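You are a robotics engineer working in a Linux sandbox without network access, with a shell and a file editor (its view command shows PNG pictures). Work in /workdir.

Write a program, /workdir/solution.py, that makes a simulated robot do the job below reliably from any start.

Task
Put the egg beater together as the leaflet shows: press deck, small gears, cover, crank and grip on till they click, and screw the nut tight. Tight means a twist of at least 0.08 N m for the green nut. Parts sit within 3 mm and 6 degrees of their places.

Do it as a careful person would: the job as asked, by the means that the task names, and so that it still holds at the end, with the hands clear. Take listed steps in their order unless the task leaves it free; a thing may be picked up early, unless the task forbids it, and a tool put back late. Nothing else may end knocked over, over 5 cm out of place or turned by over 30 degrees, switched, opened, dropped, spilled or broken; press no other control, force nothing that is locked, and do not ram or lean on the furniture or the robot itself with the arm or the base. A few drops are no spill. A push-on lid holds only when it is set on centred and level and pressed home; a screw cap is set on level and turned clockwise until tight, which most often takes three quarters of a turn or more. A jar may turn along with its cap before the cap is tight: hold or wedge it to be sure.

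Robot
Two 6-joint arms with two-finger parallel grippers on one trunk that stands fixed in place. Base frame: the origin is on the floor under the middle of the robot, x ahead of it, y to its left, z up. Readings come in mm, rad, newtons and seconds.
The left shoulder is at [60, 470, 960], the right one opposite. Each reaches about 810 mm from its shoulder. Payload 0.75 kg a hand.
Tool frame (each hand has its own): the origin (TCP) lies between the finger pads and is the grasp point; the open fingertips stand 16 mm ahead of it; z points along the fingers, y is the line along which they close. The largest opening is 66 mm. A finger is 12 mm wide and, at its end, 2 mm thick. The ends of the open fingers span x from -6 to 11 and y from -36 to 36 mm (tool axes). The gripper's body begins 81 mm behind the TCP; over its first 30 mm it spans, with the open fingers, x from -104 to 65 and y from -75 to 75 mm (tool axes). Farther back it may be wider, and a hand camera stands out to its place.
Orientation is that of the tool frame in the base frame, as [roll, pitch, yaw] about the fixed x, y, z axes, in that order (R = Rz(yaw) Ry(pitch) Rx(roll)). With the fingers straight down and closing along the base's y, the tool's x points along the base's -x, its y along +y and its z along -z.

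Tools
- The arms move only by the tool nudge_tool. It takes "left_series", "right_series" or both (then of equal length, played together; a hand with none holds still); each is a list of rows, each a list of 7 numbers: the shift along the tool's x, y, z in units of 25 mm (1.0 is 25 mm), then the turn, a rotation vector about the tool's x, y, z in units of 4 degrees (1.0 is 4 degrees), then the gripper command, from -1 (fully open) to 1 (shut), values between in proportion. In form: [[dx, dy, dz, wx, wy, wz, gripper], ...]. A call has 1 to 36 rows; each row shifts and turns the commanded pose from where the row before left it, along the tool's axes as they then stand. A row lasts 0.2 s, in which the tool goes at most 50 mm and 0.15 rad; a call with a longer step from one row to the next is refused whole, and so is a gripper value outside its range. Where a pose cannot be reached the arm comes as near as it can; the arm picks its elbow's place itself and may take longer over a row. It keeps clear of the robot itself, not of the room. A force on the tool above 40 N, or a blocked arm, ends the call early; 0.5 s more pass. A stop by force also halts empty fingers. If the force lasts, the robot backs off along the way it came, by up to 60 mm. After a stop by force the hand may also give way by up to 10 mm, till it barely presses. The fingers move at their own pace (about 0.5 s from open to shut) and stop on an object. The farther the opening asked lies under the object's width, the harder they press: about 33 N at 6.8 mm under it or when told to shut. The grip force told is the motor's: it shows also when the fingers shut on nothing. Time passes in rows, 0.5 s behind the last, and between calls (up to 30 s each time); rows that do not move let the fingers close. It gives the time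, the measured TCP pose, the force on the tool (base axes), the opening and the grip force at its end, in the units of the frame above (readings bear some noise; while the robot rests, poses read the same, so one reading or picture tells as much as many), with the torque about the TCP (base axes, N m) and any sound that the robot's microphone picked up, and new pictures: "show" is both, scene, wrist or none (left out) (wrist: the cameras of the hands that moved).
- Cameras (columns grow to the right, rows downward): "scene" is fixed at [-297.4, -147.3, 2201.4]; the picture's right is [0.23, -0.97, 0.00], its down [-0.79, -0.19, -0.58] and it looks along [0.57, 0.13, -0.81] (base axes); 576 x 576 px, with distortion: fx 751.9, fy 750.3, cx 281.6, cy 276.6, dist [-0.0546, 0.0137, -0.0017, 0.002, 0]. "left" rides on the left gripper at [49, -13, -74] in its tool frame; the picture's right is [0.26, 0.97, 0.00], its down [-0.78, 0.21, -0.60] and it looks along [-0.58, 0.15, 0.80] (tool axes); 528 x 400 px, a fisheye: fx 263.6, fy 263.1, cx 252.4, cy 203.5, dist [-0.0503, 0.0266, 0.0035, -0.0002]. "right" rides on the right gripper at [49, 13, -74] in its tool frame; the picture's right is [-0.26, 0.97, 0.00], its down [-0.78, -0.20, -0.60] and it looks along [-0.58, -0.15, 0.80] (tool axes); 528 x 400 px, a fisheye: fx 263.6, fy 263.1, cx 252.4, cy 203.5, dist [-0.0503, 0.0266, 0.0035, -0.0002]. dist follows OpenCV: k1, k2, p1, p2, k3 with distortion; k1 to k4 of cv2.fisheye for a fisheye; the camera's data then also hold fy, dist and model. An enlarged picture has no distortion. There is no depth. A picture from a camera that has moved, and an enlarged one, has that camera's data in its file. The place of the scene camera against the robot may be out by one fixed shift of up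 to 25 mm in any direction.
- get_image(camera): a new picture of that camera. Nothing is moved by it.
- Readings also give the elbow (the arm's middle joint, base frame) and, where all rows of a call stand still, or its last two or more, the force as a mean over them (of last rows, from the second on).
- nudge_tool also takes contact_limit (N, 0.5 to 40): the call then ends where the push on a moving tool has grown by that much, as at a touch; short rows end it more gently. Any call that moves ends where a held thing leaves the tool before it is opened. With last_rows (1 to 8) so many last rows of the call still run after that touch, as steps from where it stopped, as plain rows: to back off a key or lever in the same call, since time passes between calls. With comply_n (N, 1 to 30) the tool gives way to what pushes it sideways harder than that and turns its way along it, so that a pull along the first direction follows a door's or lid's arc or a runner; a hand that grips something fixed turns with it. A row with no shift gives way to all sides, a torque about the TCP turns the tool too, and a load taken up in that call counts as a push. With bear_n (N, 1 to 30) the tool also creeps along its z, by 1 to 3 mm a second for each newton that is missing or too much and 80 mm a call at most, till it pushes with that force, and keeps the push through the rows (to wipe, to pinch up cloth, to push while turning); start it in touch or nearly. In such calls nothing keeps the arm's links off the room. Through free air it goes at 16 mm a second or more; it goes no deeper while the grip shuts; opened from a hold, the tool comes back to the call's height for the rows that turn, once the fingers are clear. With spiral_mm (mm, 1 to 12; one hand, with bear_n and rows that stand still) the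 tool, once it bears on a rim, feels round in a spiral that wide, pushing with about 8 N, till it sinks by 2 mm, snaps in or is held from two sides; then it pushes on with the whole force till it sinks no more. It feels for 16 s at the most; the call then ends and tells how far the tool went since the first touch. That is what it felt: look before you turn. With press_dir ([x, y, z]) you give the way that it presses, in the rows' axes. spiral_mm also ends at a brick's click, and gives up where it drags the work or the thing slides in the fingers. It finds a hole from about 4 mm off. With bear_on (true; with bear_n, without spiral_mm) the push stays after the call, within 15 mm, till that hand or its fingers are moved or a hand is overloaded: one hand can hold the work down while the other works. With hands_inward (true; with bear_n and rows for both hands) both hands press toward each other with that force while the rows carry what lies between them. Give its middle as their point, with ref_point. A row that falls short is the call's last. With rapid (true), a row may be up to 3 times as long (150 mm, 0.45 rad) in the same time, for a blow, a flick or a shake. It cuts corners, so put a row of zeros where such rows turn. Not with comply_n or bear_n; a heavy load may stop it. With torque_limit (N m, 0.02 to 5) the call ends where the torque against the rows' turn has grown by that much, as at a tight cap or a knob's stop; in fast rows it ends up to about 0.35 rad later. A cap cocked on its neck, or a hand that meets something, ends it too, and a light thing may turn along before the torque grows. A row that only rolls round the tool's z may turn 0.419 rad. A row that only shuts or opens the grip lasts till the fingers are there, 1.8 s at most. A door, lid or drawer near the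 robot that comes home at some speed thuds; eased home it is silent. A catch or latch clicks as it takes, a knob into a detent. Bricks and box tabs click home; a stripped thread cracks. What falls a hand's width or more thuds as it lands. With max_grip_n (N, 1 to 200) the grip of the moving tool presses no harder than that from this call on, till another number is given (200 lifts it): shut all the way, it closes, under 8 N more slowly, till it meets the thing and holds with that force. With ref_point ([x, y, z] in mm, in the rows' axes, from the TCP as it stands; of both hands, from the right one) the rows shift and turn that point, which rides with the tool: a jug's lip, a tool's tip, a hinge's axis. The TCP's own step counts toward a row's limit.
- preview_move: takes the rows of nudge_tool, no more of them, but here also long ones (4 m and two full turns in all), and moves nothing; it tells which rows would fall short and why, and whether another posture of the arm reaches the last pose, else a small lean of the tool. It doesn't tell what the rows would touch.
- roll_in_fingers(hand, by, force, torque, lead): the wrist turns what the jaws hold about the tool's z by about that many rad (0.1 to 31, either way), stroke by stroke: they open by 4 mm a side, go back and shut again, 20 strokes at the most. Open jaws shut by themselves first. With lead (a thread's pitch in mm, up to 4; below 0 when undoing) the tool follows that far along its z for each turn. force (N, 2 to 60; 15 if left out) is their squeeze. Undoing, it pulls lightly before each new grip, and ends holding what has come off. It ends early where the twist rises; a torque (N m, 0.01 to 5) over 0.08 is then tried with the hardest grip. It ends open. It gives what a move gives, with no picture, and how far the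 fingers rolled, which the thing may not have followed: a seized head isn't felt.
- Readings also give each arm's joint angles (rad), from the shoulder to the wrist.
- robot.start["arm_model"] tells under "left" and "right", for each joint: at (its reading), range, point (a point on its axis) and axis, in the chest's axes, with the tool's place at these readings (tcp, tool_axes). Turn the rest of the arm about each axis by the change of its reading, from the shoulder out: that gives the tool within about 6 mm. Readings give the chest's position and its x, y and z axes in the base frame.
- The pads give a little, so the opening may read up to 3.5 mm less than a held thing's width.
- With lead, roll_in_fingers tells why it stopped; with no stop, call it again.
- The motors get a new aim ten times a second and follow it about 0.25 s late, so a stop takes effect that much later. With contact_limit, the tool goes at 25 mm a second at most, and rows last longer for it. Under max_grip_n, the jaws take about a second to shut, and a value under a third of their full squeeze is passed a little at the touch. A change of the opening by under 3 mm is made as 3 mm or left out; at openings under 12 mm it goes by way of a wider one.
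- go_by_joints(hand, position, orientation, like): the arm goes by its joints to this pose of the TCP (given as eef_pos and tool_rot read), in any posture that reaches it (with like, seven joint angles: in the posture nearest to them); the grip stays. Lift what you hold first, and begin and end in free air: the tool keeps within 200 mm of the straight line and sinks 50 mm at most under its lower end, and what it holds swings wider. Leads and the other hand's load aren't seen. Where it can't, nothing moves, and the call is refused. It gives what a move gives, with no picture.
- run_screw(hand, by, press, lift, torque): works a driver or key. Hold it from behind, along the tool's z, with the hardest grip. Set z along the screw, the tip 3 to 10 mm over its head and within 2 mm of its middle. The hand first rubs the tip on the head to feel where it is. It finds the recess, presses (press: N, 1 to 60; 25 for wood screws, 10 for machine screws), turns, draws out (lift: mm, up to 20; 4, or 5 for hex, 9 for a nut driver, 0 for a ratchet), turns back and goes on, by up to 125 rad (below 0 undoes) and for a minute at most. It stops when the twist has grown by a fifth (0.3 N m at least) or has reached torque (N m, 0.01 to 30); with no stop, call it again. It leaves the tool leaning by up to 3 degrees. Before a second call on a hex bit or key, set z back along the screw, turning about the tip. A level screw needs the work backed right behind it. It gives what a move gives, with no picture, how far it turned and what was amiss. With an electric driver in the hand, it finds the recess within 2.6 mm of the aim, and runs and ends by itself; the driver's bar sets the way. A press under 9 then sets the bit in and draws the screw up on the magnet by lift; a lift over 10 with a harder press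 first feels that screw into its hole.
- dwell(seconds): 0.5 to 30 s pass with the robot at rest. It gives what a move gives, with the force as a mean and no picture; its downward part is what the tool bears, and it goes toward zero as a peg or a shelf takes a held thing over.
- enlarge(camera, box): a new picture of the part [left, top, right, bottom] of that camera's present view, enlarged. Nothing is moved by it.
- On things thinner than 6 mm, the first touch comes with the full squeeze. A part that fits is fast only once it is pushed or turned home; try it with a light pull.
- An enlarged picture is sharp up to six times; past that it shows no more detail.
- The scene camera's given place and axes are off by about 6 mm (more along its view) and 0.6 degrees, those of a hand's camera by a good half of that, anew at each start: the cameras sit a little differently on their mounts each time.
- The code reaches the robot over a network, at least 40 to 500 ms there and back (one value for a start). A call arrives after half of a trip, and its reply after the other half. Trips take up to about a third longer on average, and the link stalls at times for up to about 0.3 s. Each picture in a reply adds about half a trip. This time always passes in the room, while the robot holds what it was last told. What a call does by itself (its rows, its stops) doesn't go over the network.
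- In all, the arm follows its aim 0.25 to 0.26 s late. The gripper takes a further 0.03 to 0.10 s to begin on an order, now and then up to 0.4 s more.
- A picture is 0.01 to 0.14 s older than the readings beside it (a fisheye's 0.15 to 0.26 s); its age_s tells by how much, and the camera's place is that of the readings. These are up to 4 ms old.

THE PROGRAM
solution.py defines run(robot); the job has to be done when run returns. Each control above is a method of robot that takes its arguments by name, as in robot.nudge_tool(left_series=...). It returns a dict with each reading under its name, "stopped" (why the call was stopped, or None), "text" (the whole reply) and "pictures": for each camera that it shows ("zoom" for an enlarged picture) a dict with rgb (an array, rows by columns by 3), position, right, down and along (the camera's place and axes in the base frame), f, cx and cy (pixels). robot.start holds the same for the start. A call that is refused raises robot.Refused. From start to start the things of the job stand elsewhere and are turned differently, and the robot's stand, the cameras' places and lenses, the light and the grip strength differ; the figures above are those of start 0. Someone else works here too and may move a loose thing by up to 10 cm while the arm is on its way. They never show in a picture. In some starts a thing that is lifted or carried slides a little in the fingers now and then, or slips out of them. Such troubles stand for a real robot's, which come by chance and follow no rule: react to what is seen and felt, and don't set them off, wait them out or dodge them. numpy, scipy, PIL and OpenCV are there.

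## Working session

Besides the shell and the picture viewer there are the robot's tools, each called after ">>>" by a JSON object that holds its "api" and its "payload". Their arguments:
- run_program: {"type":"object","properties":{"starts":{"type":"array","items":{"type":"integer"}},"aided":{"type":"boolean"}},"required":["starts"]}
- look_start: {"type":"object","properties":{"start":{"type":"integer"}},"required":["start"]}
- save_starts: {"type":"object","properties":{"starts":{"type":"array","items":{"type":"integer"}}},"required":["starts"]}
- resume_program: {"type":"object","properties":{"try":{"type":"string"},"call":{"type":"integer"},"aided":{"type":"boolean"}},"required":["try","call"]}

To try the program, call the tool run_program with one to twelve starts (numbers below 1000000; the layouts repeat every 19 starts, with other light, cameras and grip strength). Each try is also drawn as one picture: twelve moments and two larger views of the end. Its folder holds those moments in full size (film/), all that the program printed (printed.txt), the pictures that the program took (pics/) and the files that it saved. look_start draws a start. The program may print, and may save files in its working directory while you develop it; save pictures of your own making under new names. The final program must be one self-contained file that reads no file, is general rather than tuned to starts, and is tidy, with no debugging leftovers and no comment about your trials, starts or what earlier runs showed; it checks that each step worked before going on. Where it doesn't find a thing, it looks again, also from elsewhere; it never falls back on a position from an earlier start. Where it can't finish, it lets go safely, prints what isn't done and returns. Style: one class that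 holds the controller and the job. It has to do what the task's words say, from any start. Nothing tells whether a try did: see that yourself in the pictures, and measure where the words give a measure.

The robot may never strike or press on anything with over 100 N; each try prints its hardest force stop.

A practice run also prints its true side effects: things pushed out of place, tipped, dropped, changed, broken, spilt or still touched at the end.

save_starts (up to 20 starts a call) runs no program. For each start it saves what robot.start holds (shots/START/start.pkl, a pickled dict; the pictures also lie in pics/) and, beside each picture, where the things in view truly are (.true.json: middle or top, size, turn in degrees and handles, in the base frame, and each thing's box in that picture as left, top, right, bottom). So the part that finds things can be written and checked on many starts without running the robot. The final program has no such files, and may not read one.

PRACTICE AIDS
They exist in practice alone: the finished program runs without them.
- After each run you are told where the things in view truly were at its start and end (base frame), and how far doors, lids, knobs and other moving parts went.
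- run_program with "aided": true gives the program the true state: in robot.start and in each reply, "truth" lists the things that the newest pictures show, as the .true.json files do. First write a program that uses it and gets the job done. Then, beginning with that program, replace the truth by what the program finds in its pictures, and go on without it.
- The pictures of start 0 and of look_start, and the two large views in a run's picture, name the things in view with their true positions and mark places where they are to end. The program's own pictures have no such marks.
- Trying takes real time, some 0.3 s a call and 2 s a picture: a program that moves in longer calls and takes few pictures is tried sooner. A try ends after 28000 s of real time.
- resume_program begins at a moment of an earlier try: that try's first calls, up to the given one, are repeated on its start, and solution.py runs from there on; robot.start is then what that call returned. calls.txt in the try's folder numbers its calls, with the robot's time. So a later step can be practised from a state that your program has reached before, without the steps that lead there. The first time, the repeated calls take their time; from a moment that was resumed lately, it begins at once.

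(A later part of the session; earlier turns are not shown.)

```bash
cd /workdir; cat src/a_head.py src/a_shapes.py
```

```text
"""Assemble the egg beater: whisks, deck, drive gear, small gears, cover, crank, grip and nut.

Lengths are mm and angles rad. The arms calibrate themselves on the worktop's grain; all poses
are then true ones, as the hand cameras see them.
"""
from contextlib import suppress
from types import SimpleNamespace as Record

import cv2
import numpy as np
from scipy.spatial import cKDTree
from scipy.spatial.transform import Rotation

HANDS = ("left", "right")
OTHER = {"left": "right", "right": "left"}
MOVING = [0, 1, 3, 4, 5, 6]
TOP = 900.0
UP = np.array([0.0, 0.0, 1.0])
STAR = np.r_[np.eye(3), -np.eye(3)]
DEG = np.pi / 180
SPINS = np.arange(0, 360, 10) * DEG


def turn(vector):
    """The rotation matrix of a rotation vector."""
    return cv2.Rodrigues(np.asarray(vector, float))[0]


def turn_of(matrix):
    """The rotation vector of a rotation matrix."""
    return Rotation.from_matrix(matrix).as_rotvec()


def apart(pose, other):
    """The shift and the turn that lead from the other pose to this one."""
    return np.r_[pose[0] - other[0], turn_of(pose[1] @ other[1].T)]


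def unit(v):
    return v / np.maximum(np.linalg.norm(v, axis=-1, keepdims=True), 1e-12)


def square_up(matrix):
    u, _, vt = np.linalg.svd(matrix)
    return u @ vt


def wrap(angle, period=2 * np.pi):
    return (angle + period / 2) % period - period / 2


def among(thing, things):
    return any(thing is other for other in things)


def heading(angle):
    return np.array([np.cos(angle), np.sin(angle), 0.0])


def bearing(v):
    return np.arctan2(v[1], v[0])


def righting(axis):
    """The least turn that makes an axis point straight up."""
    return turn(unit(np.cross(axis, UP)) * np.arccos(np.clip(axis[2], -1, 1)))


def leaning(lean, azimuth, roll=0.0):
    """Tool axes with the fingers leaning from straight down toward the azimuth."""
    z = np.sin(lean) * heading(azimuth) - np.cos(lean) * UP
    y = heading(azimuth + np.pi / 2)
    return np.c_[np.cross(y, z), y, z] @ turn([0, 0, roll])


def to_pixels(view, local):
    """Pixels of points that are given in a camera's own axes."""
    x, y, z = local[..., 0], local[..., 1], local[..., 2]
    if view.dist is None:
        scale = 1 / np.maximum(z, 1e-3)
    else:
        radius = np.hypot(x, y) + 1e-9
        angle = np.arctan2(radius, z)
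        scale = angle * np.polyval([*view.dist[::-1], 1], angle ** 2) / radius
    return np.stack([x * scale, y * scale], -1) * view.focal + view.centre


def to_rays(view, pixels):
    """Unit rays through pixels, in the camera's own axes."""
    flat = (np.asarray(pixels, float) - view.centre) / view.focal
    if view.dist is None:
        return unit(np.concatenate([flat, np.ones_like(flat[..., :1])], -1))
    radius = np.linalg.norm(flat, axis=-1, keepdims=True) + 1e-9
    angle = radius
    for _ in range(10):
        angle = radius / np.polyval([*view.dist[::-1], 1], angle ** 2)
    return np.concatenate([flat / radius * np.sin(angle), np.cos(angle)], -1)


def project(view, points):
    return to_pixels(view, (np.asarray(points, float) - view.place) @ view.axes)


def on_level(view, pixels, height):
    """Where the rays through pixels meet a level plane."""
    rays = to_rays(view, pixels) @ view.axes.T
    return view.place + rays * ((height - view.place[2]) / rays[..., 2:])


def sample(image, pixels, outside=0):
    pixels = pixels.astype(np.float32)
    return cv2.remap(image, pixels[..., 0], pixels[..., 1], cv2.INTER_LINEAR,
                     borderMode=cv2.BORDER_CONSTANT, borderValue=(outside,) * 4)


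def blur(image, sigma):
    return cv2.GaussianBlur(image, (0, 0), sigma)


def widen(mask, size):
    return cv2.dilate(mask.astype(np.uint8), np.ones((size, size), np.uint8)) > 0


# The part of the worktop that is mapped, one cell to the millimetre.
GRID = np.stack([*np.mgrid[180:720, -620:460], np.full((540, 1080), TOP)], -1).astype(float)
CELLS = GRID[::2, ::2]

# Spreads of an arm's errors: joint zeros, sag, base shift, camera shift, camera turn, base tilt.
ERROR_SPREAD = np.r_[[4 * DEG] * 6, [0.3 * DEG] * 3, [6.0] * 3, [4.0] * 3, [0.4 * DEG] * 5]

# Poses from which the worktop is surveyed: the TCP, then lean, azimuth and roll in degrees.
SURVEY = {
    "left": [(270, 370, 1130, -5, 0, 0), (330, 330, 1130, 15, -15, 0), (300, 260, 1120, -5, -10, 0),
             (330, 210, 1110, 20, -60, -35), (340, 70, 1110, 5, -20, 0),
             (420, 60, 1085, 42, -55, 0), (400, 170, 1090, 35, -25, 25), (330, 150, 1120, 12, -90, -30)],
    "right": [(300, -340, 1110, -5, 0, 0), (360, -400, 1090, 22, 20, 40), (300, -130, 1110, 0, 0, 0),
              (380, -250, 1100, 20, 0, -10), (430, -110, 1070, 42, 50, 0), (420, -260, 1050, 40, 60, 25),
              (350, -90, 1100, 18, 85, 25)],
}
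PARK = {"left": np.array([250.0, 330.0, 1170.0]), "right": np.array([270.0, -370.0, 1150.0])}

# Reading less command of each joint while it turns backward and forward, and how that grows with
# the level distance of the TCP from the joint.
PLAY = np.array([[0.18, 0.2, 0.9, 0.12, 0.2, 0.22], [-0.15, -0.2, -0.08, -0.18, -0.27, -0.2]]) * DEG
SAG = np.array([[0, 4.05, 0, 2.5, 1.8, 0], [0, 0.7, 0, 2.5, 1.8, 0]]) * DEG / 1000
# Turns of the joints that are too small to matter, and the joints' stiffness in N mm a rad.
STILL = np.array([0.015, 0.04, 0.03, 0.08, 0.04, 0.1]) * DEG
STIFFNESS = np.array([190.0, 265.0, 280.0, 60.0, 95.0, 25.0]) * 1000
# How far the wrist may be from the shoulder.
REACH = 596.0

# For each part: how high above its foot it is held and its width there; the height of its foot over
# the worktop when it is home, when it first meets what it goes on, and when it is brought over the
# beater; whether it clicks.
PARTS = {kind: Record(**dict(zip(("height", "width", "seat", "gate", "entry", "clicks"), row))) for kind, *row in (
    ("jar", 0, 0, 0, 0, 0, False),
    ("whisk", 82, 6, 9, 24, 102, False),
    ("deck", 33, 10, 84, 109, 124, True),
    ("drive", 19, 20, 97.6, 155.5, 165, False),
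    ("gear", 10, 14, 98, 117, 130, True),
    ("cover", 26, 32, 97.6, 134, 162, True),
    ("crank", 2.5, 28, 132, 155.5, 165, True),
    ("grip", 7, 18, 140, 159, 168, True),
    ("nut", 4, 26, 150.7, 155.5, 166, False))}
# How each part looks from above: its tint and the spread of that, the radius that it fills and the
# radius beyond which it ends.
LOOKS = {kind: Record(**dict(zip(("tint", "spread", "inner", "outer"), row))) for kind, *row in (
    ("deck", (-0.24, 0.11, 0.95), (0.15, 0.15, 0.3), 62, 70),
    ("cover", (0.75, 0.04, 0.25), (0.24, 0.2, 0.55), 48, 58),
    ("jar", (0.27, 0.05, 0.12), (0.13, 0.1, 0.35), 60, 68),
    ("rack", (-0.02, -0.23, 0.3), (0.14, 0.09, 0.35), 24, 62),
    ("crank", (-0.24, 0.11, 0.95), (0.15, 0.15, 0.35), 12, 48),
    ("drive", (-0.65, 0.65, -0.15), (0.25, 0.25, 0.7), 14, 32),
    ("gear", (0.0, -1.1, 0.15), (0.25, 0.35, 0.7), 7, 16),
    ("nut", (-0.7, -0.57, 0.4), (0.25, 0.25, 0.7), 10, 19),
    ("grip", (0.85, 0.0, 0.0), (0.22, 0.2, 0.5), 8, 22),
    ("whisk", (-0.2, 0.1, 0.6), (0.15, 0.15, 0.35), 14, 62))}
# How a part may rest on the worktop if not upright: the tilt of its axis and the height of its foot.
RESTS = {"grip": [(87 * DEG, 9.15)], "whisk": [(93 * DEG, 22.0)]}
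# The least share of a part's edges that a fit has to find in whole pictures and in enlarged ones.
SEEN, PLAIN = 0.3, 0.4
# How far from the model's edges a fit looks for those seen, round by round.
WIDTHS = np.geomspace(1.2, 0.11, 13)
# The pushes, in newtons, with which a part is eased on, slid down its pin and made to click, and
# with which the beater is held down.
EASY, GUIDED, FIRM, STEADY = 3.0, 8.0, 31.0, 14.0
# The height of the nut's foot over the worktop when it has been screwed down on the crank.
SCREWED = 145.0
# The steps in which the nut is turned, and the rise of the twist, in N m, at which it counts as tight:
# twice the twist that is asked for, as the reading is coarse.
NOTCH = 10 * DEG
TIGHT = 0.16


class Trouble(Exception):
    """A step cannot be finished."""



def circle(x, y, radius, z):
    """The corners of a level circle; the radius may be a function of the angle."""
    angles = np.linspace(0, 2 * np.pi, 193)
    radii = radius(angles) if callable(radius) else radius
    return np.c_[x + radii * np.cos(angles), y + radii * np.sin(angles), z + 0 * angles]


def teeth(count):
    """The edges of a gear's teeth."""
    pitch = 0.625 * count
    tooth = np.array([[pitch - 1.55, -1.15, 8], [pitch + 1.25, -0.42, 8], [pitch + 1.25, 0.42, 8],
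                      [pitch - 1.55, 1.15, 8]])
    edges = [tooth, (tooth - 8 * UP)[1:3], [tooth[1], tooth[1] - 8 * UP], [tooth[2], tooth[2] - 8 * UP]]
    return [edge @ turn([0, 0, 2 * np.pi * k / count]) for k in range(count) for edge in edges]


def shape(lathes, edges=(), blocks=(), bulk=(), period=0.0, wires=()):
    """A part's form, with its origin in the middle of its foot.

    lathes: (x, [(radius, z), ...]), turned solids that show edges and hide things.
    edges: further edges, each as a chain of corners.
    blocks: (x, radius, low z, high z), further cylinders that hide things.
    bulk: further such cylinders, which are only in the hands' way.
    period: the turn after which the part looks the same; 0 if it is round.
    wires: the middle lines of thin wires, each as a chain of corners.
    """
    edges, blocks, cones = list(edges), list(blocks), []
    for x, profile in lathes:
        edges += [circle(x, 0, radius, z) for radius, z in profile]
        for (r0, z0), (r1, z1) in zip(profile, profile[1:]):
            if z1 > z0:
                cones.append((x, r0, z0, r1, z1))
                blocks.append((x, min(r0, r1), z0, z1))
    points, tangents = map(np.concatenate, zip(*[along(edge) for edge in edges]))
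    return Record(points=points, tangents=tangents, cones=cones, blocks=blocks, bulk=blocks + list(bulk),
                  wires=[along(wire, 1.0) for wire in wires], period=period,
                  middle=np.array([19 * (period > 4), 0, points[:, 2].max() / 2]))


def along(corners, gap=0.5):
    """Evenly spaced points on a chain of corners, and its direction there."""
    corners = np.asarray(corners, float)
    steps = np.diff(corners, axis=0)
    ends = np.cumsum(np.linalg.norm(steps, axis=1))
    count = max(1, round(ends[-1] / gap))
    at = (np.arange(count) + 0.5) * ends[-1] / count
    piece = np.searchsorted(ends, at)
    tangents = unit(steps[piece])
    return corners[piece + 1] - tangents * (ends[piece] - at)[:, None], tangents


def flutes(angles):
    return 12.75 + 0.45 * np.cos(12 * angles)


SIDES = (-30.0, 30.0)
WIRE = 0.85
LOOP = [(5.3, 13.3), (17.4, 17), (22.5, 28.7), (20.8, 51.5), (4.1, 72)]
SHAPES = {
    "jar": shape([(x, [(7.5, 4.3), (7.5, 7.3), (2, 7.3), (2, 21), (1.3, 23)]) for x in SIDES],
                 [circle(0, 0, radius, z) for radius, z in ((64, 0), (64, 4), (64, 92), (61, 92))],
                 bulk=[(0, 64, 0, 92)], period=np.pi),
    "rack": shape([], [[(-60, -26, 14), (60, -26, 14), (60, 26, 14), (-60, 26, 14), (-60, -26, 14)]],
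                  bulk=[(x, 29, 0, 14) for x in (-42, -14, 14, 42)] + [(x, 3, 0, 30) for x in (-38, 38)],
                  period=np.pi),
    "whisk": shape([(0, [(6.5, 0), (6.5, 16), (3, 20.3), (3, 104.3), (1.1, 108)])],
                   bulk=[(0, 25, 12, 62), (0, 12, 62, 75)], period=np.pi / 3,
                   wires=[[radius * heading(k * np.pi / 3) + z * UP for radius, z in LOOP] for k in range(6)]),
    "deck": shape([(0, [(60, 0), (60, 8), (66, 8), (66, 13)]),
                   (0, [(5, 13), (5, 58.3), (4, 59.5), (3, 59.5), (3, 69.8), (1.7, 71.4)])],
                  [circle(x, 0, 3.65, 13) for x in SIDES] + [circle(0, 0, 43.4, 19.4), circle(0, 0, 46.4, 18)],
                  bulk=[(0, 46.4, 13, 19.4)], period=np.pi),
    "drive": shape([(0, [(10, 8), (10, 33.5), (9.3, 34.2), (8, 34.2), (8, 45.2), (7.2, 46)])],
                   [circle(0, 0, 5.3, 46), *teeth(32)], [(0, 19.5, 0, 8)], [(0, 21, 0, 8)], np.pi / 16),
    "gear": shape([(0, [(7, 8), (7, 18)])], [circle(0, 0, 3.15, 18), *teeth(16)],
                  [(0, 9.5, 0, 8)], [(0, 11, 0, 8)], np.pi / 8),
    "cover": shape([(0, [(51, 0), (51, 23), (50, 24), (16, 24), (16, 32), (15, 33)])],
                   [circle(0, 0, 10.6, 33)]),
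    "crank": shape([(0, [(14.1, 0), (14.1, 12)]), (50, [(3, 8), (3, 25.3), (2, 26.7)])],
                   [circle(0, 0, 8.2, 12)] + [[(14, y, z), (58, y, z)] for y in (-7, 7) for z in (0.5, 7.7)],
                   [(x, 6.9, 0, 7.6) for x in range(13, 55, 5)], [(53, 9.5, 0, 8)], 2 * np.pi),
    "grip": shape([(0, [(9.15, 0), (9.15, 20.5), (10.55, 24.5), (9.3, 28.5), (5, 30.5)])],
                  [circle(0, 0, 3.3, 0)], bulk=[(0, 10.6, 21, 29)]),
    "nut": shape([], [circle(0, 0, flutes, 0.8), circle(0, 0, flutes, 13), circle(0, 0, 10, 16)]
                 + [[13.2 * heading(k * np.pi / 6) + z * UP for z in (1, 13)] for k in range(12)],
                 [(0, 12.2, 0, 13), (0, 10, 13, 16)], [(0, 13.2, 0, 14)], np.pi / 6),
}


def part(kind, place, axes=np.eye(3)):
    """A part at a pose, with the grasps tried on it; its edges count only from its floor up, a height over its foot."""
    return Record(kind=kind, place=np.array(place, float), axes=np.array(axes, float), floor=0.0, tried=[])


def is_lying(thing):
    return thing.axes[2, 2] < 0.7


def middle(thing):
    return thing.place + thing.axes @ SHAPES[thing.kind].middle


def outline(thing, eye, stride):
    """Points along a part's edges as seen from the eye, and their tangents."""
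    model = SHAPES[thing.kind]
    eye = (eye - thing.place) @ thing.axes
    pieces = [(model.points, model.tangents)]
    for x, r0, z0, r1, z1 in model.cones:
        toward = eye - [x, 0, z0]
        cosine = (r0 + (r1 - r0) / (z1 - z0) * toward[2]) / np.hypot(*toward[:2])
        for side in (-1, 1) * (abs(cosine) < 0.9).item():
            out = heading(bearing(toward) + side * np.arccos(cosine))
            pieces.append(along([[x, 0, z0] + r0 * out, [x, 0, z1] + r1 * out]))
    for points, tangents in model.wires:
        out = WIRE * unit(np.cross(tangents, eye - points))
        pieces += [(points + out, tangents), (points - out, tangents)]
    points, tangents = (np.concatenate(piece)[::stride] for piece in zip(*pieces))
    above = points[:, 2] >= thing.floor
    return thing.place + points[above] @ thing.axes.T, tangents[above] @ thing.axes.T


def hidden_by(thing, points, eye):
    """Which points a part hides from the eye."""
    start = (points - thing.place) @ thing.axes
    ray = (eye - points) @ thing.axes + 1e-9
    hidden = np.zeros(len(points), bool)
    for x, radius, low, high in SHAPES[thing.kind].blocks:
        ends = (np.array([[low + 0.03], [high - 0.03]]) - start[:, 2]) / ray[:, 2]
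        first, last = np.maximum(ends.min(0), 0), np.minimum(ends.max(0), 1)
        flat = start[:, :2] - [x, 0]
        nearest = np.clip(-(flat * ray[:, :2]).sum(1) / (ray[:, :2] ** 2).sum(1), first, last)
        hidden |= (first < last) & (np.linalg.norm(flat + nearest[:, None] * ray[:, :2], axis=1)
                                    < radius - 0.05)
    return hidden


def distance_to(thing, points):
    """How far points are from a part; below 0 inside it."""
    local = (points - thing.place) @ thing.axes
    gaps = []
    for x, radius, low, high in SHAPES[thing.kind].bulk:
        aside = np.hypot(local[:, 0] - x, local[:, 1]) - radius
        if thing.kind == "jar":
            aside = np.maximum(aside, -3 - aside)
        over = np.maximum(low - local[:, 2], local[:, 2] - high)
        gaps.append(np.where(np.minimum(aside, over) > 0, np.hypot(aside, over), np.maximum(aside, over)))
    return np.min(gaps, axis=0)


# The fingertip's lower corner, and one finger as half-spaces a x + b y + c z <= d with y from its
# inner face outward, both in the tool's axes.
TIP = np.array([8.5, 0.0, 15.5])
FINGER = np.array([[0, -1, 0, 0.5], [0, 0, 1, 17], [0, 0, -1, 75], [0, 1, 0.45, 10.7],
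                   [1, 0, 0.28, 14], [-1, 0, 0.36, 10.5]])


def box(*sides, gap=12):
    """Points that fill a box."""
    return np.stack(np.meshgrid(*[np.linspace(low, high, 2 + int((high - low) / gap))
                                  for low, high in sides]), -1).reshape(-1, 3)


FINGER_POINTS = np.concatenate([
    box((-3.5 - 0.36 * back, 8.5 + 0.3 * back), (0, min(2.3 + 0.43 * back, 27)), (15.5 - back,) * 2,
        gap=4 + back / 8) for back in (0, 3, 6, 10, 14, 19, 24, 30, 37, 45, 53, 62, 75)])
BODY_POINTS = np.concatenate([box((40, 64), (-24, 24), (-90, -69)), box((-112, -55), (-24, 24), (-134, -95), gap=20),
                              box((-30, 28), (-72, 72), (-110, -70), gap=20),
                              box((-30, 30), (-30, 30), (-230, -130), gap=31)])


def hand_points(opening):
    """Points that stand for a hand, in the tool's axes."""
    finger = FINGER_POINTS + [0, opening / 2, 0]
    return np.concatenate([finger, finger * [1, -1, 1], BODY_POINTS])


def part_points(thing):
    """Points that stand for a part."""
    rims = [circle(x, 0, radius, z)[::8] for x, radius, *levels in SHAPES[thing.kind].bulk for z in levels]
    return thing.place + np.concatenate(rims) @ thing.axes.T


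def hidden_by_fingers(hand, points, eye):
    """Which points the fingers of a hand, given as (TCP, axes, opening), hide from the eye."""
    tcp, axes, opening = hand
    hidden = np.zeros(len(points), bool)
    for side in (-1, 1):
        mirror = np.array([1, side, 1])
        start = (points - tcp) @ axes * mirror - [0, opening / 2, 0]
        ray = (eye - points) @ axes * mirror
        room, rate = FINGER[:, 3] - start @ FINGER[:, :3].T, ray @ FINGER[:, :3].T + 1e-12
        first = np.where(rate < 0, room / rate, 0).max(1)
        last = np.where(rate > 0, room / rate, 1).min(1)
        hidden |= np.maximum(first, 0) < np.minimum(last, 1)
    return hidden


def shown(view, points):
    """Which points, of an array of any shape, a whole picture shows from near enough."""
    pixels = project(view, points)
    seen = ((pixels > 0) & (pixels < np.array(view.rgb.shape[1::-1]) - 1)).all(-1)
    seen &= (np.linalg.norm(pixels - view.centre, axis=-1) < 265) & (np.linalg.norm(points - view.place, axis=-1) < 450)
    for hand in view.hands:
        seen[seen] = ~hidden_by_fingers(hand, points[seen], view.place)
    return seen


def contrast(view, sigma):
    """The picture's colour gradients, by columns and by rows."""
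    cache = vars(view).setdefault("gradients", {})
    if sigma not in cache:
        smooth = blur(np.sqrt(view.rgb.astype(np.float32) + 8), sigma)
        grey = smooth.mean(2, keepdims=True)
        smooth = grey + 1.6 * (smooth - grey)
        cache[sigma] = [cv2.Sobel(smooth, cv2.CV_32F, *order, scale=sigma / 8)
                        for order in ((1, 0), (0, 1))]
    return cache[sigma]


def edge_strength(view, pixels, normals, sigma):
    """How plainly an edge with these normals runs through these pixels, from 0 to 1."""
    by_x, by_y = (sample(image, pixels) for image in contrast(view, sigma))
    nx, ny = normals[:, None, :1], normals[:, None, 1:]
    across = ((by_x * nx + by_y * ny) ** 2).sum(2)
    along = ((by_y * nx - by_x * ny) ** 2).sum(2)
    strength = np.sqrt(np.maximum(across - 3 * along, 0))
    return strength / (strength + 0.35)


def visible_edges(view, thing, scene):
    """The edge points of a part that the view shows, with their pixels and normals."""
    scale = view.focal[0] / np.linalg.norm(thing.place - view.place)
    points, tangents = outline(thing, view.place, max(1, round(9 / scale)))
    pixels = project(view, points)
    seen = ((pixels > 4) & (pixels < np.array(view.rgb.shape[1::-1]) - 5)).all(1)
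    seen &= (points - view.place) @ view.axes[:, 2] > 10
    for other in scene:
        seen[seen] = ~hidden_by(other, points[seen], view.place)
    for hand in view.hands:
        seen[seen] = ~hidden_by_fingers(hand, points[seen], view.place)
    ahead = unit(project(view, points + 0.01 * tangents) - pixels)
    return points[seen], pixels[seen], (ahead[:, ::-1] * [1, -1])[seen]


def pixel_slopes(view, points):
    """How the pixels of points move with the points."""
    pixels = project(view, points)
    return np.stack([project(view, points + 0.01 * axis) - pixels for axis in np.eye(3)], -1) / 0.01


def displace(thing, shift, spin, pivot):
    rotation = turn(spin)
    thing.place = pivot + rotation @ (thing.place - pivot) + shift
    thing.axes = rotation @ thing.axes


def search(views, things, scene, reach, spins=(UP * 0,), axes=np.eye(3), pivot=None):
    """Shift parts together, within the reach along three axes, and turn them to where most edges show.

    Returns the shift and a score of the edges.
    """
    step = max(0.4, max(reach) / 10)
    shifts = np.stack(np.meshgrid(*[np.arange(-int(r / step), int(r / step) + 1) * step
                                    for r in reach]), -1).reshape(-1, 3) @ axes.T
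    scores = np.zeros((len(spins), len(shifts)))
    pivot = middle(things[0]) if pivot is None else pivot
    for score, spin in zip(scores, spins):
        for thing in things:
            displace(thing, 0, spin, pivot)
        for view in views:
            for thing in things:
                points, pixels, normals = visible_edges(view, thing, scene)
                if len(points):
                    few = slice(None, None, 1 + len(points) // 200)
                    moved = pixels[few, None] + shifts @ pixel_slopes(view, points[few]).transpose(0, 2, 1)
                    scale = view.focal[0] / np.linalg.norm(thing.place - view.place)
                    sigma = int(np.clip(0.45 * step * scale + 0.5, 1, 4))
                    score += (edge_strength(view, moved, normals[few], sigma) - 0.15).sum(0) * few.step
        for thing in things:
            displace(thing, 0, -spin, pivot)
    scores *= 1 - 0.06 * (shifts ** 2).sum(1) / max(reach) ** 2
    spin, shift = np.unravel_index(scores.argmax(), scores.shape)
    for thing in things:
        displace(thing, shifts[shift], spins[spin], pivot)
    return shifts[shift], scores.max()


def glance(view, things, scene, reach):
    """How far across one view parts lie from where they are thought to, and the score of their edges there."""
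    shift, score = search([view], things, scene, (reach, reach, 0), axes=view.axes)
    for thing in things:
        thing.place = thing.place - shift
    return np.r_[(shift @ view.axes)[:2], score]


def triangulate(views, groups, glances):
    """Shift groups of parts, and the second of two views a little, to suit the glances at them."""
    rows, sides = [np.diag([0.25] * 3 * len(groups) + [0.6] * 3)], [np.zeros(3 * len(groups) + 3)]
    for g, pair in enumerate(glances):
        for v, (view, (*shift, score)) in enumerate(zip(views, pair)):
            weight = 3 * np.clip(score / 25, 0, 1)
            rows.append(weight * np.kron(np.r_[np.eye(len(groups))[g], -v], view.axes.T[:2]))
            sides.append(weight * np.array(shift))
    shifts = np.linalg.lstsq(np.concatenate(rows), np.concatenate(sides), rcond=None)[0].reshape(-1, 3)
    for things, shift in zip([*groups, views[1:]], shifts):
        for thing in things:
            thing.place = thing.place + shift


def yaws(span, step):
    """Turns about the vertical, spread over the span."""
    count = max(1, round(span / step))
    return (np.arange(count) - count // 2)[:, None] * span / count * UP


def fit(views, groups, scene, widths=WIDTHS, slack=8.0):
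    """Move groups of parts, and all views but the first a little, until the edges lie on those seen.

    A group is (parts, pivot, spreads of the shift and the turn in base axes). For each group and
    view, the number of edge points found and the number sought are returned.
    """
    loose = slack * np.array([0.25] * 3 + [0.05 * DEG] * 3)
    spreads = np.concatenate([group[2] for group in groups] + [0 * loose] + [loose] * (len(views) - 1))
    total = np.zeros(len(spreads))
    found = np.zeros((len(groups), len(views), 2))
    for width in widths:
        normal, pull = np.eye(len(total)), -total
        found[:] = 0
        for v, view in enumerate(views):
            for g, (things, pivot, _) in enumerate(groups):
                for thing in things:
                    points, pixels, normals = visible_edges(view, thing, scene)
                    if not len(points):
                        continue
                    slopes = np.einsum("na,nai->ni", normals, pixel_slopes(view, points))
                    scale = np.linalg.norm(slopes, axis=1).mean()
                    offsets, weights = nearest_edges(view, pixels, normals, max(width * scale, 1.0))
                    found[g, v] += (weights > 0.2).sum(), len(points)
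                    rows = np.zeros((len(points), len(total)))
                    rows[:, 6 * g:6 * g + 6] = np.c_[slopes, np.cross(points - pivot, slopes)]
                    at = 6 * (len(groups) + v)
                    rows[:, at:at + 6] = -np.c_[slopes, np.cross(points - view.place, slopes)]
                    rows *= spreads
                    weights = weights / max(width * scale, 1.5) ** 2
                    normal += (rows * weights[:, None]).T @ rows
                    pull = pull + rows.T @ (weights * offsets)
        step = np.linalg.solve(normal, pull) * (1.4 if width > 0.2 else 1)
        total = total + step
        step = (step * spreads).reshape(-1, 6)
        for (things, pivot, _), change in zip(groups, step):
            for thing in things:
                displace(thing, change[:3], change[3:], pivot)
        for view, change in zip(views, step[len(groups):]):
            displace(view, change[:3], change[3:], view.place)
    return found


def share(found):
    """The share of the edge points sought that a fit found."""
    return found[..., 0].sum() / max(found[..., 1].sum(), 1)


def nearest_edges(view, pixels, normals, width):
    """For each edge point, the offset in pixels to the edge that it most likely is, and its weight."""
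    offsets = np.arange(-int(2.5 * width) - 2, int(2.5 * width) + 3, dtype=float)
    tangents = normals[:, ::-1] * [-1, 1]
    strength = np.mean([edge_strength(view, (pixels + shift * tangents)[:, None]
                                      + offsets[:, None] * normals[:, None], normals, 1)
                        for shift in (-2.0, 0.0, 2.0)], 0)
    before, middle, after = strength[:, :-2], strength[:, 1:-1], strength[:, 2:]
    peaks = (middle > before) & (middle >= after)
    fine = offsets[1:-1] + peaks * (after - before) / (2 * np.maximum(2 * middle - before - after, 1e-6))
    merit = peaks * middle * np.exp(-0.5 * (fine / width) ** 2)
    best = np.arange(len(pixels)), merit.argmax(1)
    return fine[best], merit[best]
```

```bash
cd /workdir; cat src/b_arm.py src/b_plan.py
```

```text
class EggBeater:
    """The controller of both arms and the job that they do."""

    def __init__(self, robot):
        self.robot = robot
        self.reading = robot.start
        self.sounds = []
        self.parts = [part(kind, GRID[0, 0]) for kind in (
            "jar", "deck", "cover", "rack", "crank", "drive", "gear", "gear", "nut", "grip", "whisk", "whisk")]
        self.built = self.parts[:1]
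        self.things = []
        self.arms = {hand: self.make_arm(hand) for hand in HANDS}
        self.take(robot.start)

    # ---- Kinematics ----

    def make_arm(self, hand):
        model = self.reading["arm_model"][hand]
        chest = np.array(self.reading["chest position"])
        points = np.array(model["point"])[MOVING] + chest
        place, axes = self.read_pose(hand)
        picture = self.reading["pictures"][hand]
        view = square_up(np.c_[picture["right"], picture["down"], picture["along"]])
        return Record(zero=np.array(model["at"])[MOVING], limits=np.array(model["range"])[MOVING],
                      points=points, axes=unit(np.array(model["axis"])[MOVING]),
                      tcp=np.array(model["tcp"]) + chest,
                      tool=square_up(np.array(model["tool_axes"]).T), shoulder=points[1],
                      errors=np.zeros(len(ERROR_SPREAD)), play=PLAY.copy(), command=None,
                      joints=None, grip=-1.0, load=None, hold=None,
                      mount=((picture["position"] - place) @ axes, axes.T @ view))

    def forward(self, hand, joints):
        """The TCP, the tool axes and the Jacobian of the ideal arm."""
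        arm = self.arms[hand]
        rotation, shift = np.eye(3), np.zeros(3)
        points, axes = np.empty((6, 3)), np.empty((6, 3))
        for i in range(6):
            points[i], axes[i] = rotation @ arm.points[i] + shift, rotation @ arm.axes[i]
            step = turn(arm.axes[i] * (joints[i] - arm.zero[i]))
            shift = shift + rotation @ (arm.points[i] - step @ arm.points[i])
            rotation = rotation @ step
        tcp = rotation @ arm.tcp + shift
        return tcp, rotation @ arm.tool, np.r_[np.cross(axes, tcp - points).T, axes.T]

    def true_forward(self, hand, joints, errors=None):
        """As forward, but for the real arm at these joint readings."""
        errors = self.arms[hand].errors if errors is None else errors
        bent = joints + errors[:6]
        bent[[1, 2, 4]] -= errors[6:9] * self.forward(hand, joints)[2][2, [1, 2, 4]] / 300
        tcp, axes, jacobian = self.forward(hand, bent)
        shoulder, tilt = self.arms[hand].shoulder, turn([*errors[18:20], 0])
        return shoulder + errors[9:12] + tilt @ (tcp - shoulder), tilt @ axes, jacobian

    def inverse(self, hand, place, axes, joints, model=None):
        """The joint readings, near the given ones, for a pose; None if it is out of reach."""
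        limits = self.arms[hand].limits
        for _ in range(40):
            *pose, jacobian = (model or self.true_forward)(hand, joints)
            miss = apart((place, axes), pose)
            if np.abs(miss * [1, 1, 1, 200, 200, 200]).max() < 0.01:
                inside = (joints > limits[:, 0] + 0.04) & (joints < limits[:, 1] - 0.04)
                return joints if inside.all() else None
            step = np.linalg.lstsq(jacobian, miss, rcond=None)[0]
            joints = joints + step * min(1, 0.3 / np.abs(step).max())
        return None

    def posture(self, hand, place, axes, spare=1):
        """The joint readings, roughly, for a pose; None if it is out of reach or leaves too little to spare."""
        arm = self.arms[hand]
        upper, fore = arm.points[2] - arm.shoulder, arm.points[4] - arm.points[2]
        wrist = self.wrist(hand, place, axes)
        a, b, c = np.linalg.norm([upper, fore, wrist], axis=1)
        if not 200 < c < REACH + 7 - 4 * spare:
            return None
        ahead = unit((upper + fore) * [1, 1, 0])
        first, second = (np.arctan2(link[2], link @ ahead) for link in (upper, fore))
        rise = np.arcsin(wrist[2] / c) + np.arccos((a * a + c * c - b * b) / (2 * a * c))
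        bend = np.arccos((c * c - a * a - b * b) / (2 * a * b))
        sense = arm.axes[0, 2]
        joints = np.r_[arm.zero[:3] + [sense * wrap(bearing(wrist) - bearing(ahead)), first - rise,
                                       bend - first + second], 0, 0, 0]
        straight = self.forward(hand, joints)[1]
        joints[3:] = Rotation.from_matrix(straight.T @ axes).as_euler("ZYZ") * [sense, 1, sense]
        joints = joints - arm.errors[:6]
        inside = (joints > arm.limits[:, 0] + 0.1 * spare) & (joints < arm.limits[:, 1] - 0.1 * spare)
        return joints if inside.all() and joints[4] > (7 + 6 * spare) * DEG else None

    def read_pose(self, hand):
        return (np.array(self.reading[hand + "_eef_pos"]),
                Rotation.from_euler("xyz", self.reading[hand + "_tool_rot"]).as_matrix())

    def joints(self, hand):
        return self.arms[hand].joints

    def pose(self, hand):
        return self.true_forward(hand, self.joints(hand))[:2]

    def azimuth(self, hand, place):
        return bearing(place - self.arms[hand].shoulder)

    def wrist(self, hand, place, axes):
        """Where the wrist is at this pose, from the shoulder."""
        arm = self.arms[hand]
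        return place - np.linalg.norm(arm.tcp - arm.points[4]) * axes[:, 2] - arm.shoulder - arm.errors[9:12]

    def stretch(self, hand, place, axes):
        return np.linalg.norm(self.wrist(hand, place, axes))

    # ---- Motion ----

    def listen(self, reply):
        self.sounds += [line for line in reply["text"].splitlines() if line.startswith("heard")]

    def take(self, reply):
        """Note a reply's sounds and its joint angles, refined by the finer reading of the TCP."""
        self.reading = reply
        weight = np.array([0.01, 0.01, 0.01, 1, 1, 1])
        self.listen(reply)
        for hand, arm in self.arms.items():
            joints = np.array(reply[hand + "_joint angles"])[MOVING]
            *pose, jacobian = self.forward(hand, joints)
            miss = apart(self.read_pose(hand), pose) * weight
            system = np.r_[jacobian * weight[:, None], np.eye(6)]
            arm.joints = joints + np.linalg.lstsq(system, np.r_[miss, np.zeros(6)], rcond=None)[0]
            if arm.load is not None:
                tcp, tool = self.pose(hand)
                arm.load.place, arm.load.axes = tcp + tool @ arm.hold[0], tool @ arm.hold[1]

    def synchronise(self, hand, command):
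        """Give the arm, in free air, an absolute command close by, so that its command is known."""
        place, axes = self.forward(hand, command)[:2]
        with suppress(self.robot.Refused):
            self.take(self.robot.go_by_joints(
                hand=hand, position=place.tolist(), like=self.reading[hand + "_joint angles"],
                orientation=Rotation.from_matrix(axes).as_euler("xyz").tolist()))
        self.arms[hand].command = command

    def rows(self, hand, commands):
        """The rows that take the arm's command through these joint angles."""
        arm = self.arms[hand]
        place, axes = self.forward(hand, arm.command)[:2]
        rows = []
        for command in commands:
            goal, goal_axes = self.forward(hand, command)[:2]
            spin = turn_of(axes.T @ goal_axes)
            count = 1 + int(max(np.linalg.norm(goal - place) / 48, np.linalg.norm(spin) / 0.145))
            for _ in range(count):
                shift = axes.T @ (goal - place) / count
                rows.append([*(shift / 25), *(spin / count / (4 * DEG)), arm.grip])
                axes = axes @ turn(spin / count)
            place, arm.command = goal, command
        return [[float(value) for value in row] for row in rows]

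    def send(self, hand, commands, rest=0, **options):
        """Play joint commands; False if the robot stopped them."""
        arm = self.arms[hand]
        rows = self.rows(hand, [*commands] + [commands[-1]] * rest)
        for first in range(0, len(rows), 36):
            self.take(self.robot.nudge_tool(**{hand + "_series": rows[first:first + 36]}, **options))
            if self.reading["stopped"]:
                arm.command = self.joints(hand)
                return False
        return True

    def lags(self, hand, joints):
        """How far each joint rests from its command after turning backward and forward."""
        return self.arms[hand].play - SAG * self.forward(hand, joints)[2][2]

    def bend(self, hand, joints, push):
        """How far each joint gives way while the TCP pushes down with this force."""
        return push * self.forward(hand, joints)[2][2] / STIFFNESS

    def lead(self, hand, path):
        """Commands that make the joints follow a path in spite of their play."""
        arm = self.arms[hand]
        before = self.joints(hand)
        lag = before - arm.command
        commands = []
        for joints in path:
            change = joints - before
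            lag = np.where(np.abs(change) > STILL, np.where(change < 0, *self.lags(hand, joints)), lag)
            commands.append(joints - lag)
            before = joints
        return commands

    def learn_play(self, hand, before, goal):
        """Note how each joint lags after a move from these angles toward those."""
        arm = self.arms[hand]
        now = self.joints(hand)
        for i in np.flatnonzero(np.abs(goal - before) > STILL):
            side = int(goal[i] > before[i])
            surprise = np.clip(now[i] - goal[i], -0.5 * DEG, 0.5 * DEG)
            arm.play[side, i] += 0.7 * surprise
            arm.play[1 - side, i] += 0.2 * surprise
        arm.play += 0.05 * (PLAY - arm.play)

    def follow(self, hand, path, rest=0):
        """Take the joints along a path in free air."""
        before = path[-2] if len(path) > 1 else self.joints(hand)
        done = self.send(hand, self.lead(hand, path), rest)
        self.check_hold(hand)
        if not done:
            raise Trouble(f"the {hand} hand was stopped: {self.reading['stopped']}")
        if np.linalg.norm(self.pose(hand)[0] - self.true_forward(hand, path[-1])[0]) > 35:
            raise Trouble(f"the {hand} hand fell short")
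        self.learn_play(hand, before, path[-1])

    def line(self, hand, joints, poses, step):
        """Joint angles from the given ones along straight lines through poses of the true tool."""
        place, axes = self.true_forward(hand, joints)[:2]
        path = []
        for goal, goal_axes in poses:
            spin = turn_of(goal_axes @ axes.T)
            count = 1 + int(max(np.linalg.norm(goal - place), 300 * np.linalg.norm(spin)) / step)
            for share in np.arange(1, count + 1) / count:
                joints = self.inverse(hand, place + (goal - place) * share, turn(spin * share) @ axes, joints)
                if joints is None:
                    raise Trouble(f"the {hand} hand cannot reach {np.round(goal)}")
                path.append(joints)
            place, axes = goal, goal_axes
        return path

    def move(self, hand, *poses, step=12.0, rest=0):
        """Go straight through poses in free air."""
        self.follow(hand, self.line(hand, self.joints(hand), poses, step), rest)

    def swing(self, hand, start, goal):
        """Joint angles between two postures, at a gentle pace."""
        jacobian = self.forward(hand, (start + goal) / 2)[2]
        change = goal - start
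        count = 2 + int(max(np.linalg.norm(jacobian[:3] @ change) / 30, np.abs(change).max() / 0.11))
        shares = np.arange(1, count + 1) / count
        return list(start + np.outer(shares - np.sin(2 * np.pi * shares) / (4 * np.pi), change))

    def miss(self, hand, place, axes, point=np.zeros(3)):
        """How far a point of the tool is from where this pose puts it, and the turn missing."""
        tcp, tool = self.pose(hand)
        return place + axes @ point - tcp - tool @ point, turn_of(axes @ tool.T)

    def settle(self, hand, place, axes, within=0.5, point=np.zeros(3)):
        """Go to a pose close by, and correct until a point of the tool is within so much of its place."""
        for attempt in range(8):
            shift, spin = self.miss(hand, place, axes, point)
            error = max(np.linalg.norm(shift * [1, 1, 0.4]), np.linalg.norm(spin) / (1.5 * DEG))
            if error < within * (1 + 0.1 * attempt):
                break
            self.move(hand, (place, axes))

    def set_grip(self, hand, opening, force=200):
        """Open the fingers to a width, or shut them with opening 0."""
        arm = self.arms[hand]
        arm.grip = float(np.clip(1 - opening / 33, -1, 1))
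        self.send(hand, [arm.command], rest=1, max_grip_n=force)
        return self.opening(hand)

    def opening(self, hand):
        return self.reading[hand + "_grip_width"]

    # ---- Keeping clear ----

    def clearance(self, points, ignore=(), enough=50):
        """The least distance of points from the worktop and the things on it."""
        gap = min(enough, points[:, 2].min() - TOP)
        low, high = points.min(0) - 140, points.max(0) + 140
        carried = [arm.load for arm in self.arms.values()]
        for thing in self.things:
            if ((low < thing.place) & (thing.place < high)).all() and not among(thing, [*ignore, *carried]):
                gap = min(gap, distance_to(thing, points).min())
        if self.things:
            hob = np.maximum(self.area.back + 12 - points[:, 0], points[:, 2] - TOP - 45)
            beyond = points[:, 1] + 0.4 * points[:, 0] - self.area.left
            leaflet = np.maximum(0.6 * (points[:, 2] - TOP - np.minimum(1.4 * beyond, 270)), 200 - points[:, 0])
            gap = min(gap, hob.min(), leaflet.min())
        return gap

    def body(self, hand, pose=None, opening=None, loaded=True):
        """Points that stand for a hand at a pose, and for what it holds."""
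        arm = self.arms[hand]
        place, axes = pose or self.pose(hand)
        points = hand_points(self.opening(hand) if opening is None else opening)
        if loaded and arm.load is not None:
            points = np.r_[points, part_points(part(arm.load.kind, *arm.hold))]
        return place + points @ axes.T

    def raised(self, hand, place, axes, height):
        """Poses from this one up to a height, drawn toward the shoulder as the reach demands."""
        reach = max(REACH, self.stretch(hand, place, axes))
        poses = []
        for z in np.linspace(place[2], height, 2 + int(abs(height - place[2]) / 20))[1:]:
            spot = np.r_[place[:2], z]
            wrist = self.wrist(hand, spot, axes)
            excess = np.hypot(*wrist[:2]) - np.sqrt(reach ** 2 - wrist[2] ** 2)
            poses.append((spot - max(excess, 0) * heading(bearing(wrist)), axes))
        return poses

    def solve(self, hand, place, axes):
        """The joint readings for a pose; None if it is out of reach."""
        joints = self.posture(hand, place, axes, 0)
        return None if joints is None else self.inverse(hand, place, axes, joints)

    def limb(self, hand, joints, opening=None):
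        """Points that stand for a hand, its load and its forearm."""
        arm = self.arms[hand]
        place, axes = self.true_forward(hand, joints)[:2]
        waist, shoulder = map(turn, ((joints - arm.zero)[:, None] * arm.axes)[:2])
        elbow = arm.shoulder + waist @ shoulder @ (arm.points[2] - arm.shoulder)
        forearm = np.linspace(place - 200 * axes[:, 2], elbow, 8)[:, None] + 35 * STAR
        return np.r_[self.body(hand, (place, axes), opening)[::3], forearm.reshape(-1, 3)]

    def ascent(self, hand, joints):
        """Joint angles on the way up from a posture: straight up where that goes, else by the shoulder alone."""
        path = [joints]
        place, axes, jacobian = self.true_forward(hand, joints)
        while place[2] < 1210:
            higher = self.inverse(hand, place + 21 * UP, axes, path[-1])
            if higher is None or np.abs(higher - path[-1]).max() > 0.17:
                higher = path[-1] + [0, 21 / jacobian[2, 1], 0, 0, 0, 0]
            path.append(higher)
            place, axes, jacobian = self.true_forward(hand, higher)
        return path

    def route(self, hand, place, axes):
        """The lowest clear way to a pose, as its room and three paths: up, across and down."""
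        here = self.pose(hand)[0]
        goal = self.solve(hand, place, axes)
        if goal is None:
            raise Trouble(f"the {hand} hand cannot reach {np.round(place)}")
        other = cKDTree(self.limb(OTHER[hand], self.joints(OTHER[hand])))
        ascents = self.ascent(hand, self.joints(hand)), self.ascent(hand, goal)
        best = -np.inf, []
        for spare in range(max(map(len, ascents)))[::-1]:
            up, down = (path[:max(1, len(path) - spare)] for path in ascents)
            across = self.swing(hand, up[-1], down[-1])
            room = np.inf
            for joints in [up[-1], *across, *down, *up[1:]]:
                pose = self.true_forward(hand, joints)[:2]
                upright = min(np.linalg.norm((pose[0] - end)[:2]) for end in (here, place)) < 3
                if not upright or among(joints, [up[-1], *across]):
                    room = min(room, self.clearance(self.body(hand, pose)))
                room = min(room, other.query(self.limb(hand, joints))[0].min() - 15)
                if room < best[0] + 1:
                    break
            if room > best[0] + 1:
                best = room, [up[1:], across, down[-2::-1]]
            if room > 22:
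                break
        return best

    def travel(self, hand, place, axes, rest=0):
        """Go to a pose, over whatever is in the way."""
        room, paths = self.route(hand, place, axes)
        if room < 20 and not self.is_parked(OTHER[hand]) and self.arms[OTHER[hand]].grip < 1:
            self.park(OTHER[hand])
            room, paths = self.route(hand, place, axes)
        if room < 5:
            raise Trouble(f"no clear way for the {hand} hand to {np.round(place)}")
        up, across, down = paths
        self.follow(hand, up + across)
        if self.things:
            self.synchronise(hand, self.arms[hand].command)
        self.follow(hand, down or across[-1:], rest)

    def is_parked(self, hand):
        return np.linalg.norm(self.pose(hand)[0] - PARK[hand]) < 40

    def park(self, hand):
        if not self.is_parked(hand):
            for path in self.route(hand, PARK[hand], leaning(10 * DEG, self.azimuth(hand, PARK[hand])))[1]:
                if path:
                    self.follow(hand, path)
```

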